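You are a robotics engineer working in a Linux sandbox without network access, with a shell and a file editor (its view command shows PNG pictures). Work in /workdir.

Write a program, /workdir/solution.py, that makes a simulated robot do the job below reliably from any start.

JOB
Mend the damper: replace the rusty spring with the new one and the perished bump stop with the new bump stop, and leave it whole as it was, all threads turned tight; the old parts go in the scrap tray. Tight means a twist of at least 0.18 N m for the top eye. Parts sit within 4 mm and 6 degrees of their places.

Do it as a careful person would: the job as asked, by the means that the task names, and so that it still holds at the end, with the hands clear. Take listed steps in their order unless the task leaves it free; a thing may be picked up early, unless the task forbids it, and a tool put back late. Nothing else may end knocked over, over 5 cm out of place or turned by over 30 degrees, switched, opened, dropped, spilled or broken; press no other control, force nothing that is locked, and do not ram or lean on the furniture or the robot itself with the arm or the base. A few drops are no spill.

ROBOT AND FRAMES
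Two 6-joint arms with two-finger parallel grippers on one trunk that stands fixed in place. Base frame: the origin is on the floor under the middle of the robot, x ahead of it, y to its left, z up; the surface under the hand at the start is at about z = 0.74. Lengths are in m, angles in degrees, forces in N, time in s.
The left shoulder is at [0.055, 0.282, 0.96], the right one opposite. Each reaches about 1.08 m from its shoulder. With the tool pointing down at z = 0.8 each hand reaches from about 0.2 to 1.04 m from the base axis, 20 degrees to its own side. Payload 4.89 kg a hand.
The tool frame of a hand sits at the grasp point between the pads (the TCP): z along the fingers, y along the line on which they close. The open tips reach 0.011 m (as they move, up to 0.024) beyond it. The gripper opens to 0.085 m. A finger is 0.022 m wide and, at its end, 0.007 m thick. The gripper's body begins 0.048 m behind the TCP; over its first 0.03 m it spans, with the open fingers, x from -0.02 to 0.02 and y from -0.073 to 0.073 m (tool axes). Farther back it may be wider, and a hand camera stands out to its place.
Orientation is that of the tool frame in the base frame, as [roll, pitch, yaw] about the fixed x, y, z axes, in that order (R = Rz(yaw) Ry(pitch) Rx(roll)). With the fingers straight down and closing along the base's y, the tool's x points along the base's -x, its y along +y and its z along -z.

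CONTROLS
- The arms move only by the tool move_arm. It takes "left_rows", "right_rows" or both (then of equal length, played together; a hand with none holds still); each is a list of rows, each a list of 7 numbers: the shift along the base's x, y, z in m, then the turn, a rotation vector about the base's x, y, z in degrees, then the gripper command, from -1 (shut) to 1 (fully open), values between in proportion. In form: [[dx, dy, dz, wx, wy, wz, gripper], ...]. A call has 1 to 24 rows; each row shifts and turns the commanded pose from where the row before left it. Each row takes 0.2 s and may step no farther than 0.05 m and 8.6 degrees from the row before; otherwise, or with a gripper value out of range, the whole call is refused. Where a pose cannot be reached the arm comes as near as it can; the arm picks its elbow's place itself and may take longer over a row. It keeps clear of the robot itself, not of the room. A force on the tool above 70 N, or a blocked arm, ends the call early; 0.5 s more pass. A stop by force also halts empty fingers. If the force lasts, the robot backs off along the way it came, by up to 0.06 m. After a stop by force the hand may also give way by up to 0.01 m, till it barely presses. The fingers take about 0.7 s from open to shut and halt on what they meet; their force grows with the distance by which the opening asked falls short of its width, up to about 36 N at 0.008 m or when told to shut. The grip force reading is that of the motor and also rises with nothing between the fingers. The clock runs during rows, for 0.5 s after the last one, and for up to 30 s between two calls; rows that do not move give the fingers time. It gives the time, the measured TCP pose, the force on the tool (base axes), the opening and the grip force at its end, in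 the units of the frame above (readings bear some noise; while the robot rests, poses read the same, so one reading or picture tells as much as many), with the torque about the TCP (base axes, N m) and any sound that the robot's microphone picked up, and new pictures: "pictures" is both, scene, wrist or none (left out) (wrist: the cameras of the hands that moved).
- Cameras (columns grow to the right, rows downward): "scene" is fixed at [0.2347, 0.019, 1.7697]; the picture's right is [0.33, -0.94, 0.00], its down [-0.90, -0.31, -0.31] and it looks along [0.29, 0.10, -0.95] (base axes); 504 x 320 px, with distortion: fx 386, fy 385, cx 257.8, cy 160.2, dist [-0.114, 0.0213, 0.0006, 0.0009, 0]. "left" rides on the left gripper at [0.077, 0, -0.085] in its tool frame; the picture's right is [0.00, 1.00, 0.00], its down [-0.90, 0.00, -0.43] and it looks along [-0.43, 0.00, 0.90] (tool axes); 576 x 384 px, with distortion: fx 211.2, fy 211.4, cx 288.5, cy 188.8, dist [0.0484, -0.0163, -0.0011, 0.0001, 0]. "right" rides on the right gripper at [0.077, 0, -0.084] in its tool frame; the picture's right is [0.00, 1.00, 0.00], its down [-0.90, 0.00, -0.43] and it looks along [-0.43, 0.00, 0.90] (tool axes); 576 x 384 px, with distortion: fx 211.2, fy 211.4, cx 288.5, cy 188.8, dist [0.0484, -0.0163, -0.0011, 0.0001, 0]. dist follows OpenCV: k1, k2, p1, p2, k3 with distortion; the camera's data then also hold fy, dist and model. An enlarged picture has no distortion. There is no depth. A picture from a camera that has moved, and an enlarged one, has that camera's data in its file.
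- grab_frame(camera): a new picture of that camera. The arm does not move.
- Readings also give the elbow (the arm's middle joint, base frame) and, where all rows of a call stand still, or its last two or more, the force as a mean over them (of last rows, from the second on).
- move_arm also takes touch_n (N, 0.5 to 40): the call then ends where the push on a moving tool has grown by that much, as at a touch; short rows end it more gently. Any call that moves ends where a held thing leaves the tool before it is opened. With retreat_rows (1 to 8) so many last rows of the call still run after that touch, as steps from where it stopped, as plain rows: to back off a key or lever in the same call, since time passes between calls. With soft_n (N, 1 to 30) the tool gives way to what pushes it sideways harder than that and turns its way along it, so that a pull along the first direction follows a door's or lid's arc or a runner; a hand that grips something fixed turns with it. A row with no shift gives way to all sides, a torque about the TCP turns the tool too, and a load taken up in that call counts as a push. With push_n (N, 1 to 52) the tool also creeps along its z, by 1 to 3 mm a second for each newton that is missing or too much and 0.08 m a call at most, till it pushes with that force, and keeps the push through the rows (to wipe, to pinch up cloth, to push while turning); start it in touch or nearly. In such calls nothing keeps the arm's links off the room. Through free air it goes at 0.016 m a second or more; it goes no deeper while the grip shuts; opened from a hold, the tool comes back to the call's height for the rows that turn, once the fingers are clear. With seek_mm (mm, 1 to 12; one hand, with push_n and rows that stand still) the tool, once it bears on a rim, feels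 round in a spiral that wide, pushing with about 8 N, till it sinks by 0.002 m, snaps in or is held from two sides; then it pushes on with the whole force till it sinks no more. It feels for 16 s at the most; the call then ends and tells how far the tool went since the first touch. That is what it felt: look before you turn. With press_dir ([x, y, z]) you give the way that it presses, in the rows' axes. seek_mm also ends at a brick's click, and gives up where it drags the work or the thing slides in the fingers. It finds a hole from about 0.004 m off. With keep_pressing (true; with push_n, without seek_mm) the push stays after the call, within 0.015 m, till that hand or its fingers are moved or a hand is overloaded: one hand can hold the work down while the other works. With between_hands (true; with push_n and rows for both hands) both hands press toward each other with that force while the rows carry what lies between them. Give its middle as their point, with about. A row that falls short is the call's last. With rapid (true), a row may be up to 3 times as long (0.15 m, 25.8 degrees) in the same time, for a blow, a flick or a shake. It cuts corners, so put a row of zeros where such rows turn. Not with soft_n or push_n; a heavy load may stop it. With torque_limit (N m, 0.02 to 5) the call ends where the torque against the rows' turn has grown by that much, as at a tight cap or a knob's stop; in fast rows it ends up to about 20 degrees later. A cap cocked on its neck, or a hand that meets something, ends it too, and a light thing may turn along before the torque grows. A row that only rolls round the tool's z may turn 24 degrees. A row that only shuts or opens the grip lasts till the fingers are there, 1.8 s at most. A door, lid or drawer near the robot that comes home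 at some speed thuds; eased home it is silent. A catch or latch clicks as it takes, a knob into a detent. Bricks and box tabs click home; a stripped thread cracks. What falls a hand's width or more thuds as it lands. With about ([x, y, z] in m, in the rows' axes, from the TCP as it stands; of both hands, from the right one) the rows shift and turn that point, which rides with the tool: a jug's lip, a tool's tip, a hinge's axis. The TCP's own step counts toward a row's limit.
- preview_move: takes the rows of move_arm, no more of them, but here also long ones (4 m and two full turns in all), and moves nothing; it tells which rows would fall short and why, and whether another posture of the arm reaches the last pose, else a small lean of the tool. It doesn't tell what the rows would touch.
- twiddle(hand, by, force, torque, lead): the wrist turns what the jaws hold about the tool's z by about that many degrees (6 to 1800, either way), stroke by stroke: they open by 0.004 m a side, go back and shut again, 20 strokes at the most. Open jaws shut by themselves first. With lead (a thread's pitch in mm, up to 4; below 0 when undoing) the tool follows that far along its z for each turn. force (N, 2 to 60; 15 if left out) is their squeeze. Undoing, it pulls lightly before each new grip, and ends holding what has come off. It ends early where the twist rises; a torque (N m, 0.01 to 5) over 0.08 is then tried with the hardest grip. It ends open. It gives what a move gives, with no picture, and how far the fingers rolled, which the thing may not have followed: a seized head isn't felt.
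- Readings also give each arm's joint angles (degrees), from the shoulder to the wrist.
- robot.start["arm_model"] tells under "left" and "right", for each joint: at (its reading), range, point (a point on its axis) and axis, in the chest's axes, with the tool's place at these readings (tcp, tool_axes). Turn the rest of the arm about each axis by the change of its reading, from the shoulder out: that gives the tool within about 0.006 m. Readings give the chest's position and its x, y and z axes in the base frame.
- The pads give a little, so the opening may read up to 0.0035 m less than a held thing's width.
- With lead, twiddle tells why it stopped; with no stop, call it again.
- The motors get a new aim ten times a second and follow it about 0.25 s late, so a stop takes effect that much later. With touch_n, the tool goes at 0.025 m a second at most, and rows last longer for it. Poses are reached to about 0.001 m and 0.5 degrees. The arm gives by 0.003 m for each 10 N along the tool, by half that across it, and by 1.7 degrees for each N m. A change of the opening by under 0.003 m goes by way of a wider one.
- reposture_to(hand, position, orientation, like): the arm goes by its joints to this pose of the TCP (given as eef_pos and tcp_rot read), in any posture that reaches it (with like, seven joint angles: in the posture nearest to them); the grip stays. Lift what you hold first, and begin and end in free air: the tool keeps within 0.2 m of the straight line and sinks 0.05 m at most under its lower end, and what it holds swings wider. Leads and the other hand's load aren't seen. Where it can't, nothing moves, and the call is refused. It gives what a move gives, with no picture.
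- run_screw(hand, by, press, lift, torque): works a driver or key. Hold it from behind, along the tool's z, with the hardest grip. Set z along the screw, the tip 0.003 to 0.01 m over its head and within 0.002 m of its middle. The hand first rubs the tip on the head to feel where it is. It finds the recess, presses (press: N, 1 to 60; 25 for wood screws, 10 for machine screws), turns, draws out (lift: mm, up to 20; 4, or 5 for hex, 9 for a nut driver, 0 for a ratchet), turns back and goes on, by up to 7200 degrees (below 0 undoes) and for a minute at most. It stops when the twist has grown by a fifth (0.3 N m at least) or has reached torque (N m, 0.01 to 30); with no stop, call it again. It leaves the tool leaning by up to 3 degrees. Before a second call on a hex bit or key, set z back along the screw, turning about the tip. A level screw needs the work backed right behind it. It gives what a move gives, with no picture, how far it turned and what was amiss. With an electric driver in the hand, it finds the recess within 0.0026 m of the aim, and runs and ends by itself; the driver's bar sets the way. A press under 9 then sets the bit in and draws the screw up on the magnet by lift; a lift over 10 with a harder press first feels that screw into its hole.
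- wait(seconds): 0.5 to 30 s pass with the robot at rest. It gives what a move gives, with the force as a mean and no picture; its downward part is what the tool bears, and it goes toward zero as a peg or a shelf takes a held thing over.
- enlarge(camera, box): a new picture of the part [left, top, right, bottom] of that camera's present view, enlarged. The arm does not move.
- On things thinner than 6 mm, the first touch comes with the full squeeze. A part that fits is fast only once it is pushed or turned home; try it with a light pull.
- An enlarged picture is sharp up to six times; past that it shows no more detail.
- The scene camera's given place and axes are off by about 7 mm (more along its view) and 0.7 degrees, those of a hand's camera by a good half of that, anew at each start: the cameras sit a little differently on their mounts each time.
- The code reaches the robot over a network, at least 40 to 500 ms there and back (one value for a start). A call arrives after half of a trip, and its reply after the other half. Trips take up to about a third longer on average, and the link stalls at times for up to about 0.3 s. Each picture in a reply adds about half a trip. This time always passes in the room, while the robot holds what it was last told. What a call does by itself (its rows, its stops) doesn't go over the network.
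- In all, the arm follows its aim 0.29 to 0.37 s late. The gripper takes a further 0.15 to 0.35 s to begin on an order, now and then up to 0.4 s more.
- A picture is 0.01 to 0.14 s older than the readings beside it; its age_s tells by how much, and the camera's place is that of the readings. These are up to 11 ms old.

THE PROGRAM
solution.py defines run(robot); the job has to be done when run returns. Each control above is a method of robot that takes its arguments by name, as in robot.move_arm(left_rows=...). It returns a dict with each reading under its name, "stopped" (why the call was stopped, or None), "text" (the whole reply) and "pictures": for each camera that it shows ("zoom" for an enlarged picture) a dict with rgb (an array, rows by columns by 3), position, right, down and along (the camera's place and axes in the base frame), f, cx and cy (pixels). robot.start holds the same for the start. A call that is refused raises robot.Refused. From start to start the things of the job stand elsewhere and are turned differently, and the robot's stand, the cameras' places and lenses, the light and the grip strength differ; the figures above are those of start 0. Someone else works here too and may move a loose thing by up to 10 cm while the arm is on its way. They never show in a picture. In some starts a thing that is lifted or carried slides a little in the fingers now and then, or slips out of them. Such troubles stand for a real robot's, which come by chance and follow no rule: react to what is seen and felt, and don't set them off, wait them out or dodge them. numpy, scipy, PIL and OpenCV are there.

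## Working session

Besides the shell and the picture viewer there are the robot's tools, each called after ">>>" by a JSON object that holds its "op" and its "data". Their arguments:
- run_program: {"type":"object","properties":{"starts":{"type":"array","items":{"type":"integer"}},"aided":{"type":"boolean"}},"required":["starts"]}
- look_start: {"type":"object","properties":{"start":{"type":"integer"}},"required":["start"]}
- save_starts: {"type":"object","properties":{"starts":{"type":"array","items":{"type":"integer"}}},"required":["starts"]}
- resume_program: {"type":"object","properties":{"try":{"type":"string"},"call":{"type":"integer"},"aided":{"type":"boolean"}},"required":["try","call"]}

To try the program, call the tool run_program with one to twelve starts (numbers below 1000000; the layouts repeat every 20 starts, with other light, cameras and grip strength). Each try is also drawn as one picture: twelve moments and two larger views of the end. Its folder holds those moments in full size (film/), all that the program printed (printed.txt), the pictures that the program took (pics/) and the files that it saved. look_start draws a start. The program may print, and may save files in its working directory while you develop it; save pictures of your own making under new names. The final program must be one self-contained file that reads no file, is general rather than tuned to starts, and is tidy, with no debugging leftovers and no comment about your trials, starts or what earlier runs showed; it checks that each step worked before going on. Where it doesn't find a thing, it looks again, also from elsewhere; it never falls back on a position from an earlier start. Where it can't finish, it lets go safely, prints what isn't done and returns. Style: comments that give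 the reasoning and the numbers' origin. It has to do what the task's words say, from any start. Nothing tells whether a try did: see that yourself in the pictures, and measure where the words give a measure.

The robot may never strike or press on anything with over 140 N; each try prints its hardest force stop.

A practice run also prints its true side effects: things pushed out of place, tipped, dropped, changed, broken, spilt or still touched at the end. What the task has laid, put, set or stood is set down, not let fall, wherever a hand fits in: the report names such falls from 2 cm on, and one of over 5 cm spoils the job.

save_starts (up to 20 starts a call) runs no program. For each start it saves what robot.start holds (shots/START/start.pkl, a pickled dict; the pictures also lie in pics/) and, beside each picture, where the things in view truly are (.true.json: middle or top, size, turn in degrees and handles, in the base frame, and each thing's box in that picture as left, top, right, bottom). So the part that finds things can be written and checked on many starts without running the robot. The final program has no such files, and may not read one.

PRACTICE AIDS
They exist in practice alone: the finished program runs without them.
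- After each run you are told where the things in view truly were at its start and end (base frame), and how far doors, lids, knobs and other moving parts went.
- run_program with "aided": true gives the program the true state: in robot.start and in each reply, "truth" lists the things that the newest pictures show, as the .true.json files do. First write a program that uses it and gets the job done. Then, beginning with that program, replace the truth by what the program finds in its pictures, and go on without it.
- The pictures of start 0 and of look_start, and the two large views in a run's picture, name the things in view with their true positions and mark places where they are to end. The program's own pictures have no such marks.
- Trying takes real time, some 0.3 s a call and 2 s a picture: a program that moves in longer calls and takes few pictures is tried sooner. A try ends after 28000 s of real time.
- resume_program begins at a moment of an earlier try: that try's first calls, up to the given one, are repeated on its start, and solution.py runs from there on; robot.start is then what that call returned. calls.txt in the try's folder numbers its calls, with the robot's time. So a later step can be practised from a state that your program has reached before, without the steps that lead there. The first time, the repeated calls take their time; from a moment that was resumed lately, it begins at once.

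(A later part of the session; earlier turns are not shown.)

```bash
                if found and apart(found[0], thing.pose) > 0.006:
                    thing.pose = found[0]
                    moved.append(thing)
        return moved

    # ---- The surroundings ----

    def fit_card(self, points):
        """The plane through the calibration's points behind the damper."""
        x, y, z = (points - self.under(self.damper.pose)).T
        points = points[(x > 0.08) & (np.abs(y) < 0.25) & (z > 0.02) & (z < 0.3)]
        if len(points) > 50:
            terms = np.c_[np.ones(len(points)), points[:, 1], points[:, 2] - self.z]
            self.card = np.linalg.lstsq(terms, points[:, 0], rcond=None)[0]
            for scale in (0.02, 0.003):
                self.card = least_squares(lambda card: terms @ card - points[:, 0], self.card,
                                          loss="cauchy", f_scale=scale).x

    def map_clutter(self, views):
        """Note the places that no view shows as bare bench and no known thing accounts for."""
        steps = np.arange(-0.6, 0.6, 0.005)
        cells = np.stack(np.meshgrid(steps, steps, [0.0]), -1)[:, :, 0] + self.under(self.damper.pose)
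        bare = np.any([view.sample(colour_share(view.rgb, "bare") * view.seen, cells) > 0.5 for view in views], 0)
        for thing in (*self.loose(), self.plate):
            bare |= thing.spans(cells, 0.008)
        # Seams and the mats' edges are thinner than two cells; of the rest the rims are enough.
        blocked = ndimage.binary_opening(~bare, np.ones((2, 2)))
        self.clutter = cells[blocked & ~ndimage.binary_erosion(blocked)][:, :2]
        self.open_cells = cells[~blocked][:, :2]
        for view in views:
            view.seen &= ~view.outline([piece for thing in self.known(self.damper) if thing is not self.plate
                                        for piece in thing.placed(thing.pose)])
        self.first_views = views

    def obstacles(self, but, around):
        """Points on everything within the hand's sweep round a place, except one thing."""
        groups = [thing.skin_at(thing.pose) for thing in self.known(but)]
        # The loose things of the neighbouring jobs are up to 35 mm high.
        groups += [np.c_[self.clutter, np.full(len(self.clutter), self.z + height)] for height in (0.008, 0.03)]
        if self.card is not None:
            y, z = (axis.ravel() for axis in np.meshgrid(self.damper.pose[1] + np.arange(-0.3, 0.3, 0.012),
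                                                         np.arange(0, 0.27, 0.012)))
            groups.append(np.c_[self.card[0] + self.card[1] * y + self.card[2] * z, y, self.z + z])
        points = np.vstack(groups)
        return points[np.hypot(*(points[:, :2] - around[:2]).T) < 0.45]

    def free_spots(self, part, hands):
        """Four places for a part, in front or to the right of the damper, the roomiest first."""
        spots = self.open_cells[::3]
        x, y = (spots - self.damper.pose[:2]).T
        spots = spots[(-0.2 < x) & (x < 0.08) & (-0.28 < y) & (y < 0.05)]
        spots = spots[[all(hand.serves(spot) for hand in hands) and self.floor(spot) == self.z for spot in spots]]
        room = KDTree(self.obstacles(part, self.damper.pose)[:, :2]).query(spots)[0]
        # 0.09 of room lets the hand down at any yaw; beyond that, nearer is better.
        order = np.argsort(0.1 * np.hypot(*(spots - self.damper.pose[:2]).T) - np.minimum(room, 0.09))
        chosen = []
        for spot in spots[order]:
            if len(chosen) < 4 and all(apart(spot, other) > 0.05 for other in chosen):
                chosen.append(spot)
        return chosen

    def choose(self, hand, part, grips):
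        """The cheapest of the grips that has room for the hand and its load and is within reach."""
        grips = sorted(grips, key=lambda grip: grip.cost)
        points = self.obstacles(part, grips[0].place) if grips else None

        def mark(grip):
            """Lower is better. 15 mm is all the room that is of use; with none, a guarded try is
            the last resort."""
            near = points[np.hypot(*(points - grip.place)[:, :2].T) < 0.3]
            room = min(0.015, hand_clearance(near, grip.place, grip.axes, grip.opening))
            if hand.load:
                shadow = KDTree((hand.load.skin @ grip.axes.T + grip.place)[:, :2])
                room = shadow.query(near[:, :2], distance_upper_bound=0.02)[0].min(initial=room + 0.003) - 0.003
            failures = [abs(grip.yaw - bad.yaw) + 2 * abs(grip.tilt - bad.tilt) < 25
                        for bad in self.failed if apart(bad.place, grip.place) < 0.02]
            if room < -0.004:
                return np.inf
            return grip.cost - room + 0.05 * (room < 0.001) + 0.005 * len(failures) + 0.03 * sum(failures)

        # A grip's mark is never below its cost less 0.015, so most need not be worked out.
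        queue = [(grip.cost - 0.015, number, False) for number, grip in enumerate(grips)]
        while queue:
            value, number, worked_out = heapq.heappop(queue)
            if not worked_out:
                heapq.heappush(queue, (mark(grips[number]), number, True))
            elif value < np.inf and hand.can_reach(grips[number]):
                return grips[number]
        raise NoRoom(f"the {hand.side} hand has no room for the {part.name}")


E
cat > src/e_job.py <<'E'
# --------------------------------------------------------------------------------------------
# The job
# --------------------------------------------------------------------------------------------

LEAD = 0.00125      # of the eye's thread
TURNS = 4           # from the first bite of that thread to snug


class Job:
    def __init__(self, robot):
        self.bench = Bench()
        self.eye, self.shroud, self.guide, self.old_spring, self.old_stop, self.spring, self.stop = self.bench.parts
        self.right, self.left = Hand(robot, "right", self.bench), Hand(robot, "left", self.bench)
        self.eye_yaw = None     # as it was found

    def steps(self):
        """The right arm does not reach the whole tray, so the left one does the scrapping."""
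        right, left = self.right, self.left
        steps = [("find the damper and the parts", self.survey)]
        steps += [(f"take off the {part.name}", partial(self.move, right, part, self.park))
                  for part in (self.eye, self.shroud, self.guide)]
        steps += [(f"lay the {part.name} in the tray", partial(self.move, left, part, self.scrap))
                  for part in (self.old_spring, self.old_stop)]
        steps += [(f"fit the {part.name}", partial(self.move, right, part, self.fit))
                  for part in (self.stop, self.spring, self.guide, self.shroud)]
        return steps + [("screw the top eye tight", partial(self.move, right, self.eye, self.screw_on)),
                        ("check the tray", self.check_tray)]

    def other(self, hand):
        return self.left if hand is self.right else self.right

    # ---- The survey ----

    def survey(self):
        bench, right = self.bench, self.right
        self.left.rest()
        self.find_damper()
        for hand in (self.left, right):
            self.other(hand).rest()
            views, points = hand.calibrate(bench.under(bench.damper.pose))
            self.measure_axis(hand)
        self.eye_yaw = self.eye.pose[3]
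        excess = self.feel_top(right, self.eye, 0.02)
        if excess is None:
            raise Trouble("the top eye is not where the pictures show it")
        bench.z += excess
        self.place_stack(right.axis, self.eye_yaw)
        bench.fit_card(points)
        for thing in (bench.tray, self.spring, self.stop):
            thing.pose = next(iter(bench.candidates(thing, views, bench.damper.pose, 0.45, SEEN)), None)
            if thing.pose is None:
                self.find(right, thing)
        bench.map_clutter(views)

    def place_stack(self, axis, yaw):
        """The base plate's long side runs along the eye's flats."""
        bench = self.bench
        for fixture in (bench.plate, bench.damper):
            fixture.pose = fixture.resting(axis, bench.z, yaw)
        for part in (self.eye, self.shroud, self.guide, self.old_spring, self.old_stop):
            part.pose = bench.seated(part, yaw)

    def find_damper(self):
        """The shroud is the only blue thing at its height; the card's pictures fit one view at most."""
        floor, views = self.bench.z + self.shroud.seat, []
        for x in (0.5, 0.62, 0.38):
            for y in (-0.12, 0.08):
                self.right.go(np.array([x, y, 1.12]), 0)
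                views.append(self.right.look())
            evidence = Evidence(self.shroud, views)
            for pose, _ in evidence.search(list(evidence.blobs(floor + self.shroud.height / 2)), lambda _: floor):
                if sum(Evidence(self.shroud, [view]).quality(pose) > SEEN for view in views) > 1:
                    return self.place_stack(pose, 0.0)
        raise Trouble("the damper is not to be seen")

    def measure_axis(self, hand):
        """Look straight down on the eye from opposite sides, which cancels what error the mount has
        left. Each arm does so for itself, since their readings differ by about 1 mm."""
        eye, poses = self.eye, []
        for yaw in (-90 * hand.mirror, 90 * hand.mirror):
            hand.travel(hand.above(eye.pose[:3] + 0.077 * heading(yaw), hand.cruise), yaw)  # the camera's offset
            evidence = Evidence(eye, [hand.look_closely(eye)])
            eye.pose, quality = evidence.search([eye.pose], lambda _: self.bench.z + eye.seat)[0]
            if quality < SEEN:
                raise Trouble("the top eye is not to be seen")
            poses.append(eye.pose)
        hand.axis = (poses[0] + poses[1])[:2] / 2
        self.place_stack(hand.axis, poses[0][3] + wrap(poses[1][3] - poses[0][3], 180) / 2)

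    # ---- Finding a part again ----

    def viewer(self, hand, place):
        """The hand that is to look at a place, with the other one out of its way."""
        if not hand.load and not hand.serves(place) and self.other(hand).serves(place):
            hand = self.other(hand)
        self.other(hand).rest()
        return hand

    def confirm(self, hand, thing):
        hand = self.viewer(hand, thing.pose)
        return self.bench.verify(thing, [hand.look_closely(thing) for _ in hand.vantage_points(thing.pose)])

    def find(self, hand, thing):
        """Look closely where a loose thing should be, then round there, then all over the bench."""
        bench = self.bench
        near = bench.under(hand.place if thing.pose is None else thing.pose)
        if thing.pose is not None and self.confirm(hand, thing):
            return
        grid = [bench.under(bench.damper.pose) + [x, y, 0] for x in (0.04, -0.22) for y in np.linspace(-0.54, 0.54, 5)]
        for place in [near] + sorted(grid, key=lambda place: apart(place, near)):
            thing.pose = None
            viewer = self.viewer(hand, place)
            views = [viewer.look_at(place, 0.19) for _ in viewer.vantage_points(place)]
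            bench.refresh(views)
            # A small thing is a blur in these views, so even a poor fit earns a close look.
            for pose in bench.candidates(thing, views, place, 0.25, 0.6 * SEEN)[:3]:
                thing.pose = pose
                if self.confirm(hand, thing):
                    return
        thing.pose = None
        raise Trouble(f"the {thing.name} is not to be found")

    def feel_top(self, hand, part, depth):
        """By how much the fingertips find the top of a part on the rod higher than it should be.
        None if they find nothing down to `depth` below that."""
        opening = 0 if part is self.eye else max(0.012, part.width - 0.014)     # astride the rod
        z = self.bench.z + part.seat + part.height + fingertip(opening)
        if apart(hand.place, hand.axis) > 0.004 or abs(hand.tilt) > 3:
            hand.travel(hand.axis, hand.yaw)
        hand.to_height(max(hand.place[2], z + SLIDE))
        hand.jaws(opening)
        hand.settle(np.r_[hand.axis, hand.place[2]], hand.yaw)
        excess = hand.place[2] - z if hand.feel_to(z - depth) else None
        hand.to_height(hand.place[2] + 0.02)
        return excess

    def feel_on_rod(self, hand, part):
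        """Set a part's pose by feel if it is on the rod, and return how far it is above its seat."""
        excess = self.feel_top(hand, part, 0.003)
        part.pose = None if excess is None else self.bench.seated(part, hand.yaw) + [0, 0, excess, 0, 0, 0]
        return excess

    # ---- Taking ----

    def move(self, hand, part, deliver, alone=False):
        """Take a part from wherever it is and deliver it; after a setback, go on from where it is then."""
        fell_at_rod = False
        for _ in range(14):
            try:
                if fell_at_rod:
                    fell_at_rod = False
                    self.feel_on_rod(hand, part)
                if not hand.load:
                    self.take(hand, part)
                if not hand.load.grip.plain and deliver != self.park:
                    self.park(hand, part)
                elif deliver(hand, part):
                    return
            except Setback as setback:
                if isinstance(setback, NoRoom) and (alone or hand.load):
                    raise
                print(f"Going on after a setback: {setback}.")
                fell_at_rod = isinstance(setback, Slipped) and apart(hand.place, hand.axis) < 0.025
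                if not hand.load:
                    hand.jaws(max(hand.opening, part.width + 0.012))
                if hand.place[2] < hand.cruise - 0.01:
                    hand.feel_to(hand.cruise, 15)
                if isinstance(setback, NoRoom):
                    self.make_room(hand, part)
        raise Trouble(f"the {part.name} could not be put in its place")

    def make_room(self, hand, part):
        """Move away the part that crowds this one, or else let the other hand fetch it."""
        bench = self.bench
        crowding = sorted((thing for thing in bench.loose() if thing not in (part, bench.tray)
                           and apart(thing.pose, part.pose) < 0.06 + (thing.height + part.height) / 2),
                          key=lambda thing: apart(thing.pose, part.pose))
        tries = [(hand, thing) for thing in crowding] + [(self.other(hand), thing) for thing in (part, *crowding)]
        for helper, thing in tries:
            try:
                return self.move(helper, thing, self.park, alone=True)
            except NoRoom:
                if helper.load:
                    raise
        raise Trouble(f"neither hand can get at the {part.name}")

    def take(self, hand, part):
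        on_rod = self.bench.on_rod(part)
        grip = self.reach_to_rod(hand, part) if on_rod else self.reach_to_bench(hand, part)
        hand.jaws(0)
        # The pads give by up to 3.5 mm.
        exact = grip.plain and not part.pose[4]
        least, most = (part.width - 0.005, part.width + 0.003) if exact else (0.012, grip.opening - 0.005)
        if not least < hand.width < most:
            self.bench.failed.append(grip)
            hand.opening = grip.opening
            part.pose = None if on_rod else part.pose
            raise Setback(f"the fingers closed to {1000 * hand.width:.0f} mm on the {part.name}")
        load = Load(part, grip)
        if on_rod and part is self.eye:
            self.unscrew(hand)
        part.pose, hand.load = None, load
        # Slowly until it is clear of the rod or of its neighbours; 15 N means that it has snagged.
        clear = self.bench.z + ROD_TOP + load.length if on_rod else hand.place[2] + 0.04
        if all(hand.feel_to(clear, 15) for _ in range(3)):
            raise Trouble(f"the {part.name} is stuck")

    def reach_to_rod(self, hand, part):
        self.other(hand).rest()
        part.pose[:2] = hand.axis
        foot = part.pose[:3] - UP * part.height / 2
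        if part is self.old_spring:
            # From the robot's side, so that a quarter turn lays it flat. 83 mm above its foot, the
            # hand passes over the new spring on the bench.
            grips = [Grip(foot + 0.083 * UP - 0.012 * aim(yaw, -65)[:, 2], yaw, -65, part.width + 0.02, down_tilt=25)
                     for yaw in (-165, -150, -135, -120)]
        else:
            yaws = [wrap(part.pose[3] + 10, 180) - 10] if part.keyed else hand.yaws()
            grips = [Grip(foot + part.hold * UP, yaw, 0, part.width + 0.02, down_yaw=90 * hand.mirror)
                     for yaw in sorted(yaws, key=lambda yaw: abs(yaw - hand.yaw))]
        grip = next((grip for grip in grips if hand.can_reach(grip)), None)
        if grip is None:
            raise Trouble(f"the {part.name} is out of reach")
        hand.opening = grip.opening
        hand.travel(grip.place, grip.yaw, grip.tilt)
        self.lower(hand, grip)
        return grip

    def reach_to_bench(self, hand, part):
        """Bring the open fingers round a loose part, which may be moved away at any moment."""
        bench = self.bench
        self.find(hand, part)
        self.other(hand).rest()
        if apart(hand.place, part.pose) < 0.15:
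            bench.refresh([hand.look()], but=part)
        grip = bench.choose(hand, part, hand.grips_on(part))
        hand.opening = grip.opening
        hand.travel(grip.place, grip.yaw, grip.tilt)
        self.lower(hand, grip, part.skin_at(part.pose)[:, 2].max() + 0.06)
        # From here its place shows to within 1 mm.
        pose = bench.refit(part, [hand.look_closely(part)], 0.008)
        if pose is not None:
            turn = wrap(pose[3] - part.pose[3])
            grip.place, grip.yaw = pose[:3] + euler(turn) @ (grip.place - part.pose[:3]), grip.yaw + turn
            part.pose = pose
            hand.go(np.r_[grip.place[:2], hand.place[2]], grip.yaw, grip.tilt)
            self.lower(hand, grip)
            if bench.refit(part, [hand.look()], 0.004) is not None:
                return grip
        raise Setback(f"the {part.name} is no longer where it was")

    def lower(self, hand, grip, z=None):
        """Straight down to a grip, or to the height z over it: fast while above all that is loose."""
        place = np.r_[grip.place[:2], grip.place[2] if z is None else z]
        hanging = hand.load.length + SLIDE if hand.load else fingertip(0)
        safe = max(self.bench.z + self.spring.height + 0.01 + hanging, grip.place[2] + 0.06, place[2])
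        if hand.place[2] > safe + 0.02:
            hand.to_height(safe)
        hand.settle(np.r_[place[:2], hand.place[2]], grip.yaw, grip.tilt)
        if hand.feel_to(place[2]) and hand.place[2] > place[2] + 0.002:
            self.bench.failed.append(grip)
            raise Setback(f"the {hand.side} hand met something {1000 * (hand.place[2] - grip.place[2]):.0f} mm early")
        if z is None:
            hand.settle(place, grip.yaw, grip.tilt)

    # ---- Putting down ----

    def set_down(self, hand, part, grips):
        """Lower the load till it bears, let go, and see how it has come to rest."""
        bench = self.bench
        grip = bench.choose(hand, part, grips)
        hand.travel(grip.place, grip.yaw, grip.tilt)
        for thing in bench.refresh([hand.look()]):
            if thing is bench.tray:
                self.find(hand, thing)
            raise Setback(f"the {thing.name} has been moved")
        self.lower(hand, grip, grip.place[2] + SLIDE)
        if not hand.feel_to(grip.place[2] - 0.012, 2):
            bench.failed.append(grip)
            raise Setback(f"the {part.name} found nothing to rest on")
        part.pose = np.r_[grip.place + grip.axes @ hand.load.middle, 0, 0, 0]
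        hand.jaws(grip.opening)
        hand.to_height(hand.place[2] + 0.05, 0.01)
        self.find(hand, part)

    def park(self, hand, part):
        """Put the load on a free spot that the hand which needs it next can reach."""
        load = hand.load
        spots = self.bench.free_spots(part, {hand, self.left if part.worn else self.right})
        self.set_down(hand, part, [
            load.release(spot, self.bench.z, yaw, 0.002 * rank + 4e-5 * abs(wrap(yaw - load.grip.down_yaw)))
            for rank, spot in enumerate(spots) for yaw in hand.yaws()])
        return True

    def scrap(self, hand, part):
        """Lay the load in the tray: the spring toward the near end, which leaves the far one free."""
        bench, tray = self.bench, self.bench.tray
        along = wrap(tray.pose[3], 180)
        if part is self.old_spring:
            spots, yaws = [(-0.025, 0), (-0.01, 0), (0.01, 0)], hand.yaws(along, 180)
        else:
            spots = itertools.product((0.07, 0.08, -0.075, 0.035, -0.035, 0), (0, -0.02, 0.02))
            yaws = hand.yaws(along, 90)
        self.set_down(hand, part, [
            hand.load.release(tray.pose[:3] + euler(along) @ [x, y, 0], bench.z + TRAY_FLOOR, yaw,
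                              1e-4 * rank + 2e-5 * abs(yaw))
            for rank, (x, y) in enumerate(spots) for yaw in yaws])
        return bench.in_tray(part)

    def check_tray(self):
        self.find(self.left, self.bench.tray)
        for part in (self.old_spring, self.old_stop):
            self.find(self.left, part)
            if not self.bench.in_tray(part):
                self.move(self.left, part, self.scrap)

    def thread_on(self, hand, part, yaw):
        """Lower the load on to the rod. Returns by how much it has stayed short of its seat."""
        seat = hand.load.release(hand.axis, self.bench.z + part.seat, yaw).place
        start = seat + UP * (ROD_TOP - part.seat + SLIDE)
        hand.travel(start, yaw)
        hand.settle(start, yaw)
        for _ in range(3):
            hand.feel_to(seat[2] - 0.003)
            if hand.place[2] < seat[2] + 0.0015:
                break
            hand.seek()
            if part is self.eye:        # its thread holds it up
                break
        return hand.place[2] - seat[2]

    def fit(self, hand, part):
        """Put the load on the rod, and feel that its top is as high as it should be."""
        # On the rod's tip a part is short by all of the rod above its seat; less is a slide in the fingers.
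        if self.thread_on(hand, part, 90) > 0.55 * (ROD_TOP - part.seat):
            hand.load.grip.plain = False
            raise Setback(f"the {part.name} did not go on the rod")
        part.pose = self.bench.seated(part)
        hand.jaws(part.width + 0.016)
        excess = self.feel_on_rod(hand, part)
        return excess is not None and excess < 0.002

    # ---- The eye's thread ----

    def regrip_eye(self, hand, yaw):
        """Let go of the eye, turn the hand back to `yaw` and take it again."""
        place = np.r_[hand.axis, self.eye.pose[2] - self.eye.height / 2 + self.eye.hold]
        hand.jaws(0.045)                # clears the ring's corners
        hand.roll(yaw - hand.yaw)
        hand.go(place, yaw)
        hand.settle(place, yaw)
        hand.jaws(0)
        if abs(hand.width - self.eye.width) > 0.004:
            raise Setback("the fingers missed the top eye's flats")

    def follow_eye(self, hand, yaw):
        """Note the turn that the hand has given the eye since it stood at `yaw`."""
        self.eye.pose[2] = max(self.eye.pose[2] + LEAD * (hand.yaw - yaw) / 360, self.bench.seated(self.eye)[2])
        self.eye.pose[3] = hand.yaw

    def comes_off(self, hand):
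        """A pull of 3 mm: about 10 N on an eye that its thread holds, which then stays where it is."""
        z = hand.place[2]
        hand.play([np.r_[UP * 0.003, 0, 0, 0]])
        if hand.place[2] > z + 0.0018:
            return True
        hand.play([np.r_[UP * -0.003, 0, 0, 0]])
        return False

    def unscrew(self, hand):
        """Half turns, since the eye can be held only by its flats."""
        for stroke in range(4 * TURNS):
            yaw = hand.yaw
            if stroke == 0:
                hand.roll(24, step=4)   # slowly while it is tight
            hand.roll(90 - hand.yaw, LEAD * (90 - yaw) / 360)
            self.follow_eye(hand, yaw)
            if self.comes_off(hand):
                return
            self.regrip_eye(hand, -90)
        raise Trouble("the top eye does not come off")

    def screw_on(self, hand, eye):
        # The thread bites at any angle. It is snug (0.1 N m) after whole turns and as tight as it
        # was (0.36 N m) 24 degrees later, so from this yaw the eye ends facing as it did.
        start = np.clip(114 + wrap(self.eye_yaw + 24 - 114, 180), 105, 160)
        self.thread_on(hand, eye, start)
        snug = self.turn_in(hand, start - 180)
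        if self.comes_off(hand):
            hand.load.grip.plain = False
            raise Setback("the top eye's thread did not bite")
        hand.load = None
        eye.pose = self.bench.seated(eye, hand.yaw) + [0, 0, (TURNS - 0.5) * LEAD, 0, 0, 0]
        for _ in range(4 * TURNS):
            if snug and self.tighten(hand):
                break
            if hand.yaw < start - 170:
                self.regrip_eye(hand, hand.yaw + 180)
            yaw = hand.yaw
            snug = self.turn_in(hand, start - 180)
            self.follow_eye(hand, yaw)
        else:
            raise Trouble("the top eye does not get tight")
        hand.jaws(0.045)
        excess = self.feel_on_rod(hand, eye)
        return excess is not None and excess < 0.002

    def turn_in(self, hand, yaw):
        """One stroke under a light push. True if the eye has come snug."""
        return hand.roll(yaw - hand.yaw, step=15.5, push_n=4, torque_limit=0.1) or hand.twist > 0.1

    def tighten(self, hand):
        """Turn on in small steps, to well over the 0.18 N m asked and short of the 0.85 N m at which
        the flats force the fingers open."""
        while hand.yaw > hand.least_yaw:
            hand.roll(-2.5)
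            facing = wrap(hand.yaw - self.eye_yaw, 180) < 1.5
            if hand.twist > (0.3 if facing else 0.55):
                return True
        return False

    # ---- The end ----

    def withdraw(self):
        """Set down what is still held and take both hands away."""
        for hand in (self.right, self.left):
            try:
                if hand.load:
                    self.park(hand, hand.load.part)
            except Trouble as trouble:
                print(f"While letting go: {trouble}.")
            try:
                hand.jaws(min(hand.width + 0.02, 0.085))
                hand.rest()
            except Trouble as trouble:
                print(f"While drawing back: {trouble}.")


def run(robot):
    job = Job(robot)
    steps = job.steps()
    try:
        while steps:
            steps[0][1]()
            steps.pop(0)
        print("The damper is mended and the old parts are in the tray.")
    except (Trouble, robot.Refused) as trouble:
        print(f"Stopped: {trouble}.")
        print("Not done: " + "; ".join(name for name, _ in steps) + ".")
    job.withdraw()
E
python - <<'E'
import sys;sys.path.insert(0,'/workdir/dev')
from ed import *
sub('a','import itertools\nfrom dataclasses import dataclass, field, replace\n','import heapq\nimport itertools\nfrom dataclasses import dataclass, field\n')
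sub('a','''    def resting(self''','''    def skin_at(self, pose):
        return self.skin @ euler(*pose[3:]).T + pose[:3]

    def spans(self, places, margin=0.0):
        """Whether the places lie within the box that the thing covers on the bench."""
        if self.pose is None:
            return False
        turn = euler(self.pose[3])[:2, :2]
        outline, local = np.vstack(self.placed(self.pose))[:, :2] @ turn, np.asarray(places)[..., :2] @ turn
        return np.all((outline.min(0) - margin < local) & (local < outline.max(0) + margin), axis=-1)

    def resting(self''')
sub('d','return all(self.tray.spans(point) for point in part.skin_at(part.pose))','return self.tray.spans(part.skin_at(part.pose), 0.002).all()')
sub('d','''    def refresh(self, views):''','''    def refresh(self, views, but=None):''')
sub('d','''            if self.refit(thing, views, 0.006) is None:''','''            if thing is not but and self.refit(thing, views, 0.006) is None:''')
cut('h',"for n in('move'","_vinit=",'''for n in('move','survey','make_room','check_tray','withdraw'): hook(Job,n,True,lambda *a:None)
hook(Job,'find_damper',post=lambda s,r:err(s.shroud))
hook(Job,'measure_axis',post=lambda s,r,h:err(s.eye))
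hook(Job,'find',post=lambda s,r,h,t,*a:err(t))
hook(Job,'confirm',post=lambda s,r,h,t:None if r else err(t))
hook(Job,'feel_top')
hook(Job,'thread_on',post=lambda s,r,h,*a:f'xy {(h.place[:2]-h.axis)*1e3}')
hook(Job,'take',post=lambda s,r,h,t:f'w {h.width}')
hook(Job,'tighten',post=lambda s,r,h:f'yaw {h.yaw:.1f} T {h.twist}')
hook(Job,'turn_in',post=lambda s,r,h,y:f'yaw {h.yaw:.1f} T {h.twist} z {h.place[2]}' if r else None)
hook(Bench,'choose')
hook(Bench,'candidates',post=lambda s,r,t,*a:str([np.r_[p[:2]*1e3,p[3:]].round().tolist() for p in r[:4]])+' true '+str(TRUTH.get(TN[t.name],{}).get('centre')))
hook(Bench,'refresh',post=lambda s,r,*a:'; '.join(t.name+' '+err(t) for t in r) or None)
def rf(s,r,t,v,tol):
    if 'refresh' in STACK: return None
    if r is None: return 'NONE '+err(t)
    if tol>0.005: p=t.pose;t.pose=r;x=err(t);t.pose=p;return x
hook(Bench,'refit',post=rf)
''')
s=open('/workdir/dev/sv2.py').read().replace('B.tray,B.damper','B.tray,B.plate,B.damper');open('/workdir/dev/sv2.py','w').write(s)
E
cat > dev/drops.py <<'E'


# ---- forced drops (dev only): let go of a part once, at a random moment of a carry ----
DROPPED={};_play=Hand.play;RNG=[]
def play(s,rows,**o):
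    if not RNG:
        seed=int(abs(s.robot.start['right_eef_pos'][0]*1e4+s.robot.start['left_eef_pos'][1]*1e6));RNG.append(np.random.default_rng(seed+SEED))
        names=[p.name for p in s.bench.parts];RNG.append({n:int(RNG[0].integers(1,3)) if n in('top eye','shroud','spring guide') else 1 for n in RNG[0].choice(WHICH or names,NDROP,replace=False)});say('will drop',RNG[1])
    if s.load and not o and len(rows)>5 and not getattr(s.load,'counted',0) and s.load.grip.plain and any(np.abs(r[:2]).max()>.003 for r in rows):
        s.load.counted=1;n=s.load.part.name;DROPPED[n]=DROPPED.get(n,0)+1
        if RNG[1].get(n)==DROPPED[n]:
            k=int(RNG[0].integers(2,len(rows)));_play(s,rows[:k]);load=s.load;say('FORCED DROP',n,s.place*1e3)
            s.jaws(s.width+0.006);s.jaws(0);raise Slipped(f'the {n} was dropped')
    return _play(s,rows,**o)
Hand.play=play
E
dev/build.sh; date
```

```text
1473 solution.py
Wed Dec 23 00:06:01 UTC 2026
```

>>> {"op": "run_program", "data": {"starts": [16,14,5,10], "aided": true}}

```text
start 16: the program ran to its end; ended at 701 s after 352 calls; force stops 0; side effects: none; picture: runs/020_start16/film.png
truly, at the start (base frame, m): new bump stop middle [0.571, -0.181, 0.75], turned -117.0 degrees; new spring middle [0.652, -0.042, 0.799], turned 147.0 degrees; blue shroud middle [0.555, 0.035, 0.893], turned -90.0 degrees; top eye middle [0.555, 0.035, 0.952], turned -90.0 degrees; rusty spring middle [0.555, 0.035, 0.861], turned -90.0 degrees; scrap top [0.441, 0.191, 0.744], turned -84.0 degrees
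truly, at the end (base frame, m): new bump stop middle [0.571, -0.181, 0.75], turned -117.0 degrees; new spring middle [0.652, -0.042, 0.799], turned 147.0 degrees; spring guide middle [0.441, 0.158, 0.752], turned 112.0 degrees; blue shroud middle [0.446, -0.069, 0.779], turned 46.0 degrees; top eye middle [0.425, 0.041, 0.761], turned 90.0 degrees; rusty spring middle [0.555, 0.035, 0.861], turned -88.0 degrees; scrap top [0.441, 0.191, 0.744], turned -84.0 degrees; head nut middle [0.49, 0.44, 0.749], turned -90.0 degrees; head nut middle [0.49, 0.49, 0.749], turned -90.0 degrees; wheel hub middle [0.525, -0.495, 0.768], turned -90.0 degrees; rubber bush middle [0.475, -0.365, 0.751], turned -90.0 degrees; head nut middle [0.49, 0.39, 0.749], turned -90.0 degrees; head nut middle [0.49, 0.54, 0.749], turned -90.0 degrees; plug cap middle [0.555, 0.4, 0.764], turned -90.0 degrees; rubber bush middle [0.475, -0.305, 0.751], turned -90.0 degrees; rubber bush middle [0.533, -0.365, 0.751], turned -90.0 degrees
g on after a setback: the scrap tray has been moved.
Going on after a setback: the scrap tray has been moved.
Going on after a setback: the scrap tray has been moved.
Going on after a setback: the scrap tray has been moved.
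Going on after a setback: the scrap tray has been moved.
Going on after a setback: the scrap tray has been moved.
Going on after a setback: the scrap tray has been moved.
Going on after a setback: the scrap tray has been moved.
Going on after a setback: the scrap tray has been moved.
Going on after a setback: the scrap tray has been moved.
Stopped: the spring guide could not be put in its place.
Not done: take off the spring guide; lay the rusty spring in the tray; lay the old bump stop in the tray; fit the new bump stop; fit the new spring; fit the spring guide; fit the shroud; screw the top eye tight; check the tray.
While letting go: the scrap tray has been moved.

start 14: the program ran to its end; ended at 462 s after 245 calls; force stops 0; side effects: dp eye is still touched; picture: runs/020_start14/film.png
truly, at the start (base frame, m): new bump stop middle [0.669, -0.076, 0.75], turned 108.0 degrees; new spring middle [0.613, 0.007, 0.799], turned -96.0 degrees; blue shroud middle [0.555, 0.035, 0.893], turned -90.0 degrees; top eye middle [0.555, 0.035, 0.952], turned -90.0 degrees; rusty spring middle [0.555, 0.035, 0.861], turned -90.0 degrees; scrap top [0.555, 0.21, 0.744], turned -71.0 degrees; rubber bush middle [0.533, -0.305, 0.751], turned -90.0 degrees; rubber bush middle [0.475, -0.305, 0.751], turned -90.0 degrees; wheel bearing middle [0.595, -0.3, 0.745], turned -90.0 degrees; spacer tube middle [0.595, -0.365, 0.757], turned -90.0 degrees; rubber bush middle [0.533, -0.365, 0.751], turned -90.0 degrees; rubber bush middle [0.475, -0.365, 0.751], turned -90.0 degrees
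truly, at the end (base frame, m): new bump stop middle [0.669, -0.076, 0.75], turned 108.0 degrees; new spring middle [0.613, 0.007, 0.799], turned -96.0 degrees; blue shroud middle [0.555, 0.035, 0.893], turned -82.0 degrees; top eye middle [0.179, 0.128, 0.755], turned -84.0 degrees; rusty spring middle [0.555, 0.035, 0.861], turned -87.0 degrees; scrap top [0.555, 0.21, 0.744], turned -71.0 degrees; head nut middle [0.49, 0.44, 0.749], turned -90.0 degrees; head nut middle [0.49, 0.49, 0.749], turned -90.0 degrees; head nut middle [0.49, 0.39, 0.749], turned -90.0 degrees; wheel hub middle [0.525, -0.495, 0.768], turned -90.0 degrees; head nut middle [0.49, 0.54, 0.749], turned -90.0 degrees; rubber bush middle [0.475, -0.365, 0.751], turned -90.0 degrees; plug cap middle [0.555, 0.4, 0.764], turned -90.0 degrees; hollow dowel middle [0.555, 0.465, 0.748], turned -90.0 degrees; rubber bush middle [0.475, -0.305, 0.751], turned -90.0 degrees; rubber bush middle [0.533, -0.365, 0.751], turned -90.0 degrees
Going on after a setback: the top eye slipped out of the fingers.
Stopped: the top eye is not to be found.
Not done: take off the top eye; take off the shroud; take off the spring guide; lay the rusty spring in the tray; lay the old bump stop in the tray; fit the new bump stop; fit the new spring; fit the spring guide; fit the shroud; screw the top eye tight; check the tray.

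start 5: the program ran to its end; ended at 936 s after 482 calls; force stops 0; side effects: none; picture: runs/020_start5/film.png
truly, at the start (base frame, m): new bump stop middle [0.748, 0.038, 0.75], turned 26.0 degrees; new spring middle [0.64, -0.194, 0.799], turned -42.0 degrees; blue shroud middle [0.655, -0.015, 0.893], turned -90.0 degrees; top eye middle [0.655, -0.015, 0.952], turned -90.0 degrees; rusty spring middle [0.655, -0.015, 0.861], turned -90.0 degrees; scrap top [0.592, 0.156, 0.744], turned -100.0 degrees; rubber bush middle [0.575, -0.355, 0.751], turned -90.0 degrees
truly, at the end (base frame, m): new bump stop middle [0.655, -0.015, 0.885], turned 40.0 degrees; new spring middle [0.655, -0.014, 0.861], turned 93.0 degrees; spring guide middle [0.656, -0.014, 0.92], turned -158.0 degrees; blue shroud middle [0.655, -0.015, 0.893], turned -180.0 degrees; top eye middle [0.655, -0.015, 0.952], turned 90.0 degrees; rusty spring middle [0.568, 0.165, 0.761], turned 81.0 degrees; perished bump stop middle [0.66, 0.146, 0.754], turned -163.0 degrees; scrap top [0.592, 0.156, 0.744], turned -100.0 degrees; rubber bush middle [0.575, -0.415, 0.751], turned -90.0 degrees; head nut middle [0.59, 0.44, 0.749], turned -90.0 degrees; head nut middle [0.59, 0.49, 0.749], turned -90.0 degrees; rubber bush middle [0.575, -0.355, 0.751], turned -90.0 degrees; head nut middle [0.59, 0.39, 0.749], turned -90.0 degrees; head nut middle [0.59, 0.34, 0.749], turned -90.0 degrees; wheel hub middle [0.625, -0.545, 0.768], turned -90.0 degrees; rubber bush middle [0.633, -0.415, 0.751], turned -90.0 degrees
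The damper is mended and the old parts are in the tray.

start 10: the program ran to its end; ended at 957 s after 488 calls; force stops 0; side effects: none; picture: runs/020_start10/film.png
truly, at the start (base frame, m): new bump stop middle [0.541, -0.071, 0.75], turned -85.0 degrees; new spring middle [0.646, -0.207, 0.799], turned -30.0 degrees; blue shroud middle [0.655, -0.115, 0.893], turned -90.0 degrees; top eye middle [0.655, -0.115, 0.952], turned -90.0 degrees; rusty spring middle [0.655, -0.115, 0.861], turned -90.0 degrees; scrap top [0.66, 0.082, 0.744], turned -83.0 degrees
truly, at the end (base frame, m): new spring middle [0.655, -0.115, 0.861], turned 104.0 degrees; blue shroud middle [0.654, -0.115, 0.893], turned 88.0 degrees; top eye middle [0.655, -0.115, 0.952], turned 92.0 degrees; rusty spring middle [0.635, 0.084, 0.761], turned 97.0 degrees; perished bump stop middle [0.726, 0.09, 0.754], turned -38.0 degrees; scrap top [0.66, 0.082, 0.744], turned -83.0 degrees; rubber bush middle [0.575, -0.455, 0.751], turned -90.0 degrees; rubber bush middle [0.575, -0.515, 0.751], turned -90.0 degrees; head nut middle [0.59, 0.39, 0.749], turned -90.0 degrees; head nut middle [0.59, 0.34, 0.749], turned -90.0 degrees; rubber bush middle [0.633, -0.455, 0.751], turned -90.0 degrees; rubber bush middle [0.633, -0.515, 0.751], turned -90.0 degrees; head nut middle [0.59, 0.29, 0.749], turned -90.0 degrees; hollow dowel middle [0.655, 0.375, 0.748], turned -90.0 degrees; wheel hub middle [0.625, -0.645, 0.768], turned -90.0 degrees; head nut middle [0.59, 0.24, 0.749], turned -90.0 degrees
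 644.1 #326    MOVED blue shroud [0.725, -0.282, 0.779] [0.759, -0.369, 0.779] tilt 0
Going on after a setback: the shroud is no longer where it was.
Going on after a setback: the top eye is no longer where it was.
The damper is mended and the old parts are in the tray.
```

```bash
cd /workdir && ls && wc -l src/* && ls runs | tail -20
```

```text
dev
pics
runs
shots
solution.py
src
start0
  213 src/a_geometry.py
  252 src/b_vision.py
  280 src/c_hand.py
  189 src/d_bench.py
  450 src/e_job.py
 1384 total
015_start16
015_start17
015_start18
015_start19
015_start27
015_start29
015_start30
016_start2
017_start2
018_start2
019_start10
019_start12
019_start14
019_start16
019_start5
019_start7
020_start10
020_start14
020_start16
020_start5
## context 2
plan: right hand does everything; generic silhouette fit; rusty spring gripped at tilt -65, laid at +25; lying parts: pick +30, set down -60.
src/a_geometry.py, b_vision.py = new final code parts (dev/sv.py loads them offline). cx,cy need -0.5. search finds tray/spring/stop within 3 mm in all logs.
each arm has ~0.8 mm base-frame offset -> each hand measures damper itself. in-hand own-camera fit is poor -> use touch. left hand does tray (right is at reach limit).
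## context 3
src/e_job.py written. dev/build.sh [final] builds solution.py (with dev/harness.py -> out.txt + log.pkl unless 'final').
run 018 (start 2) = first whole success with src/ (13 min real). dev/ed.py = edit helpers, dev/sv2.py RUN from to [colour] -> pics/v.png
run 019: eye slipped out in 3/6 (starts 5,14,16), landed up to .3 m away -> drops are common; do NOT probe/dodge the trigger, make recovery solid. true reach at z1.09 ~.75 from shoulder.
```

```bash
cd /workdir && cat src/a_geometry.py
```

```text
"""Mend the damper: exchange its spring and its bump stop.

The card behind the damper gives the stack on the rod, from below: bump stop, spring, spring
guide, shroud, top eye. The right hand unscrews the eye and stands eye, shroud and guide on the
bench; the left hand lays the two old parts in the tray; the right hand stacks everything up again
and screws the eye tight.

Things are found by fitting their outline to the pixels of their colour in the hand cameras'
pictures. Nothing is taken to be where it was left: each part is looked at before it is gripped,
and looked at or felt after it is let go.

Lengths are in m and angles in degrees, unless a comment says mm.
"""
import heapq
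import itertools
from dataclasses import dataclass, field
from functools import partial

import cv2
import numpy as np
from scipy import ndimage
from scipy.optimize import least_squares, minimize
from scipy.spatial import KDTree
from scipy.spatial.transform import Rotation


class Trouble(Exception):
    """The job cannot go on; the message says why."""


class Setback(Trouble):
    """A step has failed, but may be tried again."""


class Slipped(Setback):
    """The part that was held has left the fingers."""


class NoRoom(Setback):
    """This hand cannot get at the part."""


# --------------------------------------------------------------------------------------------
# Geometry
# --------------------------------------------------------------------------------------------

UP = np.array([0.0, 0.0, 1.0])
SIDES = 24          # corners of a round outline
TRAY_FLOOR = 0.004  # over the bench
ROD_TOP = 0.199     # over the bench
SLIDE = 0.03        # allowed for a part that has slid down in the fingers
MOVED = 0.13        # someone may move a loose thing by 0.1, and it may topple


def euler(yaw, pitch=0.0, spin=0.0):
    return Rotation.from_euler("ZYZ", [yaw, pitch, spin], degrees=True).as_matrix()


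def aim(yaw, tilt=0.0):
    """Tool axes with level jaws; the fingers lean from straight down toward `yaw` by `tilt`."""
    return euler(yaw, -tilt) @ np.diag([-1.0, 1.0, -1.0])


def heading(yaw):
    return euler(yaw)[:, 0]


def wrap(angle, period=360.0):
    return (angle + period / 2) % period - period / 2


def apart(a, b):
    """Level distance of two points."""
    return float(np.hypot(a[0] - b[0], a[1] - b[1]))


def lathe(*profile):
    """Points of a convex round piece from its (height, radius) pairs in mm."""
    return slab(*[(z, radius, radius, radius) for z, radius in profile])


def slab(*profile):
    """Points of a convex piece from its (height, half length, half width, corner radius) in mm."""
    angles = (np.arange(SIDES) + 0.5) * 2 * np.pi / SIDES
    return np.array([[np.sign(np.cos(a)) * (x - corner) + corner * np.cos(a),
                      np.sign(np.sin(a)) * (y - corner) + corner * np.sin(a), z]
                     for z, x, y, corner in profile for a in angles]) / 1000


def walls(piece):
    """Points about 6 mm apart on the side walls of a piece."""
    rings = piece.reshape(-1, SIDES, 3)
    rings = np.linspace(rings, np.roll(rings, 1, axis=1), 32, axis=2).reshape(len(rings), -1, 3)
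    points = np.linspace(rings[1:], rings[:-1], 24).reshape(-1, 3)
    return points[np.unique(np.round(points / 0.006), axis=0, return_index=True)[1]]


@dataclass(eq=False)
class Thing:
    """A rigid thing. Its pose is [x, y, z of its middle, yaw, pitch, spin], or None if unknown."""
    name: str
    colour: str
    pieces: list            # convex point sets, z along the thing's axis
    width: float = 0.0      # across the jaws
    seat: float = 0.0       # height of its foot over the bench when it is on the damper
    hold: float = 0.0       # height of the TCP over its foot in the grip from above
    rests: tuple = ()       # the (pitch, spin) pairs in which it can lie, besides standing
    keyed: bool = False     # its yaw matters
    worn: bool = False      # it goes in the tray, whichever way up
    pose: np.ndarray = field(default=None, init=False)

    def __post_init__(self):
        self.height = max(piece[:, 2].max() for piece in self.pieces)
        self.pieces = [piece - UP * self.height / 2 for piece in self.pieces]
        self.radius = max(np.hypot(piece[:, 0], piece[:, 1]).max() for piece in self.pieces)
        self.skin = np.vstack([walls(piece) for piece in self.pieces])

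    def placed(self, pose):
        turn = euler(*pose[3:])
        return [piece @ turn.T + pose[:3] for piece in self.pieces]

    def skin_at(self, pose):
        return self.skin @ euler(*pose[3:]).T + pose[:3]

    def spans(self, places, margin=0.0):
        """Whether the places lie within the box that the thing covers on the bench."""
        if self.pose is None:
            return False
        turn = euler(self.pose[3])[:2, :2]
        outline, local = np.vstack(self.placed(self.pose))[:, :2] @ turn, np.asarray(places)[..., :2] @ turn
        return np.all((outline.min(0) - margin < local) & (local < outline.max(0) + margin), axis=-1)

    def resting(self, place, floor, yaw=0.0, pitch=0.0, spin=0.0):
        """The pose over `place` in which its lowest point is at the height `floor`."""
        pose = np.array([place[0], place[1], 0.0, yaw, pitch, spin])
        pose[2] = floor - np.vstack(self.placed(pose))[:, 2].min()
        return pose


def make_parts():
    """The loose parts. Outlines and seats are measured in side views of the damper.

    The grips are deep, so that a part may slide a little; the fingertips, which reach 22 to 24 mm
    beyond the TCP, stay just clear of what it rests on. The eye is held by its two flats.
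    """
    stop = lathe((0, 9.5), (3, 11), (15, 11), (20, 8))
    spring = lathe((0, 17.5), (118, 17.5))
    ring = lathe((-9, 13.5), (9, 13.5))[:, [0, 2, 1]] + UP * 0.0285
    on_side, upside_down = (90, 0), (180, 0)
    return (
        Thing("top eye", "steel", [lathe((0, 11.5), (3, 11.5)), lathe((3, 8), (17, 8)), ring],
              0.018, 0.1915, 0.030, ((86, 0), (94, 90)), keyed=True),
        Thing("shroud", "blue", [lathe((0, 22), (72, 22), (76, 20.5), (77.5, 17))],
              0.044, 0.114, 0.056, (on_side,)),
        Thing("spring guide", "cream", [lathe((0, 12), (8, 12)), lathe((8, 18), (17, 18))],
              0.036, 0.172, 0.031, (on_side, upside_down, (53, 0))),
        Thing("rusty spring", "rust", [spring], 0.035, 0.062, 0.098, (on_side,), worn=True),
        Thing("old bump stop", "brown", [stop], 0.022, 0.135, 0.026, (on_side,), worn=True),
        Thing("new spring", "steel", [spring], 0.035, 0.062, 0.098, (on_side,)),
        Thing("new bump stop", "orange", [stop], 0.022, 0.135, 0.026, (on_side, upside_down)),
    )


def make_fixtures():
    """The tray; the base plate; and the bare damper: clevis and spring seat, body, rod, two bolts."""
    tray = Thing("scrap tray", "yellow", [slab((0, 103, 53, 10), (30, 105, 55, 10))], keyed=True)
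    plate = Thing("base plate", "red", [slab((0, 49, 39, 1), (6, 49, 39, 1))])
    bolts = [lathe((6, 8), (13, 8)) + [x, 0, 0] for x in (-0.0375, 0.0375)]
    damper = Thing("damper", "steel", [lathe((0, 26), (62, 21)), lathe((62, 12), (135, 12)),
                                       lathe((135, 4), (1000 * ROD_TOP, 4)), *bolts])
    return tray, plate, damper


def fingertip(opening):
    """How far the fingertips reach beyond the TCP; the linkage draws them back as it opens."""
    return np.interp(opening, [0.022, 0.036, 0.044, 0.065, 0.085],
                     [0.0239, 0.0229, 0.0221, 0.0176, 0.0107])


def finger_outline(opening):
    """Convex pieces, in tool axes, that cover the fingers as their own camera sees them."""
    tip, inner = fingertip(opening), opening / 2 - 0.001
    pieces = [np.array(list(itertools.product((-0.03, 0.03), (-0.08, 0.08), (-0.052, -0.07))))]
    for side in (-1, 1):
        sections = [[[x, side * y, z] for x in (-half, half) for y in (near, far)]
                    for half, near, far, z in (
                        (0.012, inner, inner + 0.010, tip + 0.001),
                        (0.014, inner, inner + 0.018, tip - 0.037),
                        (0.021, 0.005, max(inner + 0.041, 0.06), -0.062))]
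        pieces += [np.vstack(sections[:2]), np.vstack(sections[1:])]
    return pieces


def hand_clearance(points, place, axes, opening):
    """The least distance of the hand from the points, at `place` and on its way straight down."""
    tip, half = fingertip(opening), opening / 2
    boxes = np.array([      # x from, x to, half of y, z from, z to, in tool axes
        (-0.011, 0.011, half + 0.008, -0.015, tip),                 # fingertips and what is between
        (-0.013, 0.013, half + 0.017, -0.030, tip - 0.018),         # roots of the fingers
        (-0.020, 0.020, half + 0.032, -0.050, tip - 0.036),         # links
        (-0.020, 0.020, 0.062 + 0.13 * opening, -0.095, -0.045),    # knuckles and palm
        (-0.045, 0.045, 0.042, -0.190, -0.080),                     # body
        (0.030, 0.097, 0.030, -0.125, -0.076),                      # camera
        (-0.060, 0.060, 0.150, -0.300, -0.190)])                    # wrist
    low = np.c_[boxes[:, 0], -boxes[:, 2], boxes[:, 3]][:, None]
    high = np.c_[boxes[:, 1], boxes[:, 2], boxes[:, 4]][:, None]
    least = np.inf
    for height in (0, 0.02, 0.05, 0.09, 0.14):
        local = (points[points[:, 2] > place[2] + height - 0.04] - place - UP * height) @ axes
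        least = np.maximum(low - local, local - high).max(axis=2).min(initial=least)
    return least
```

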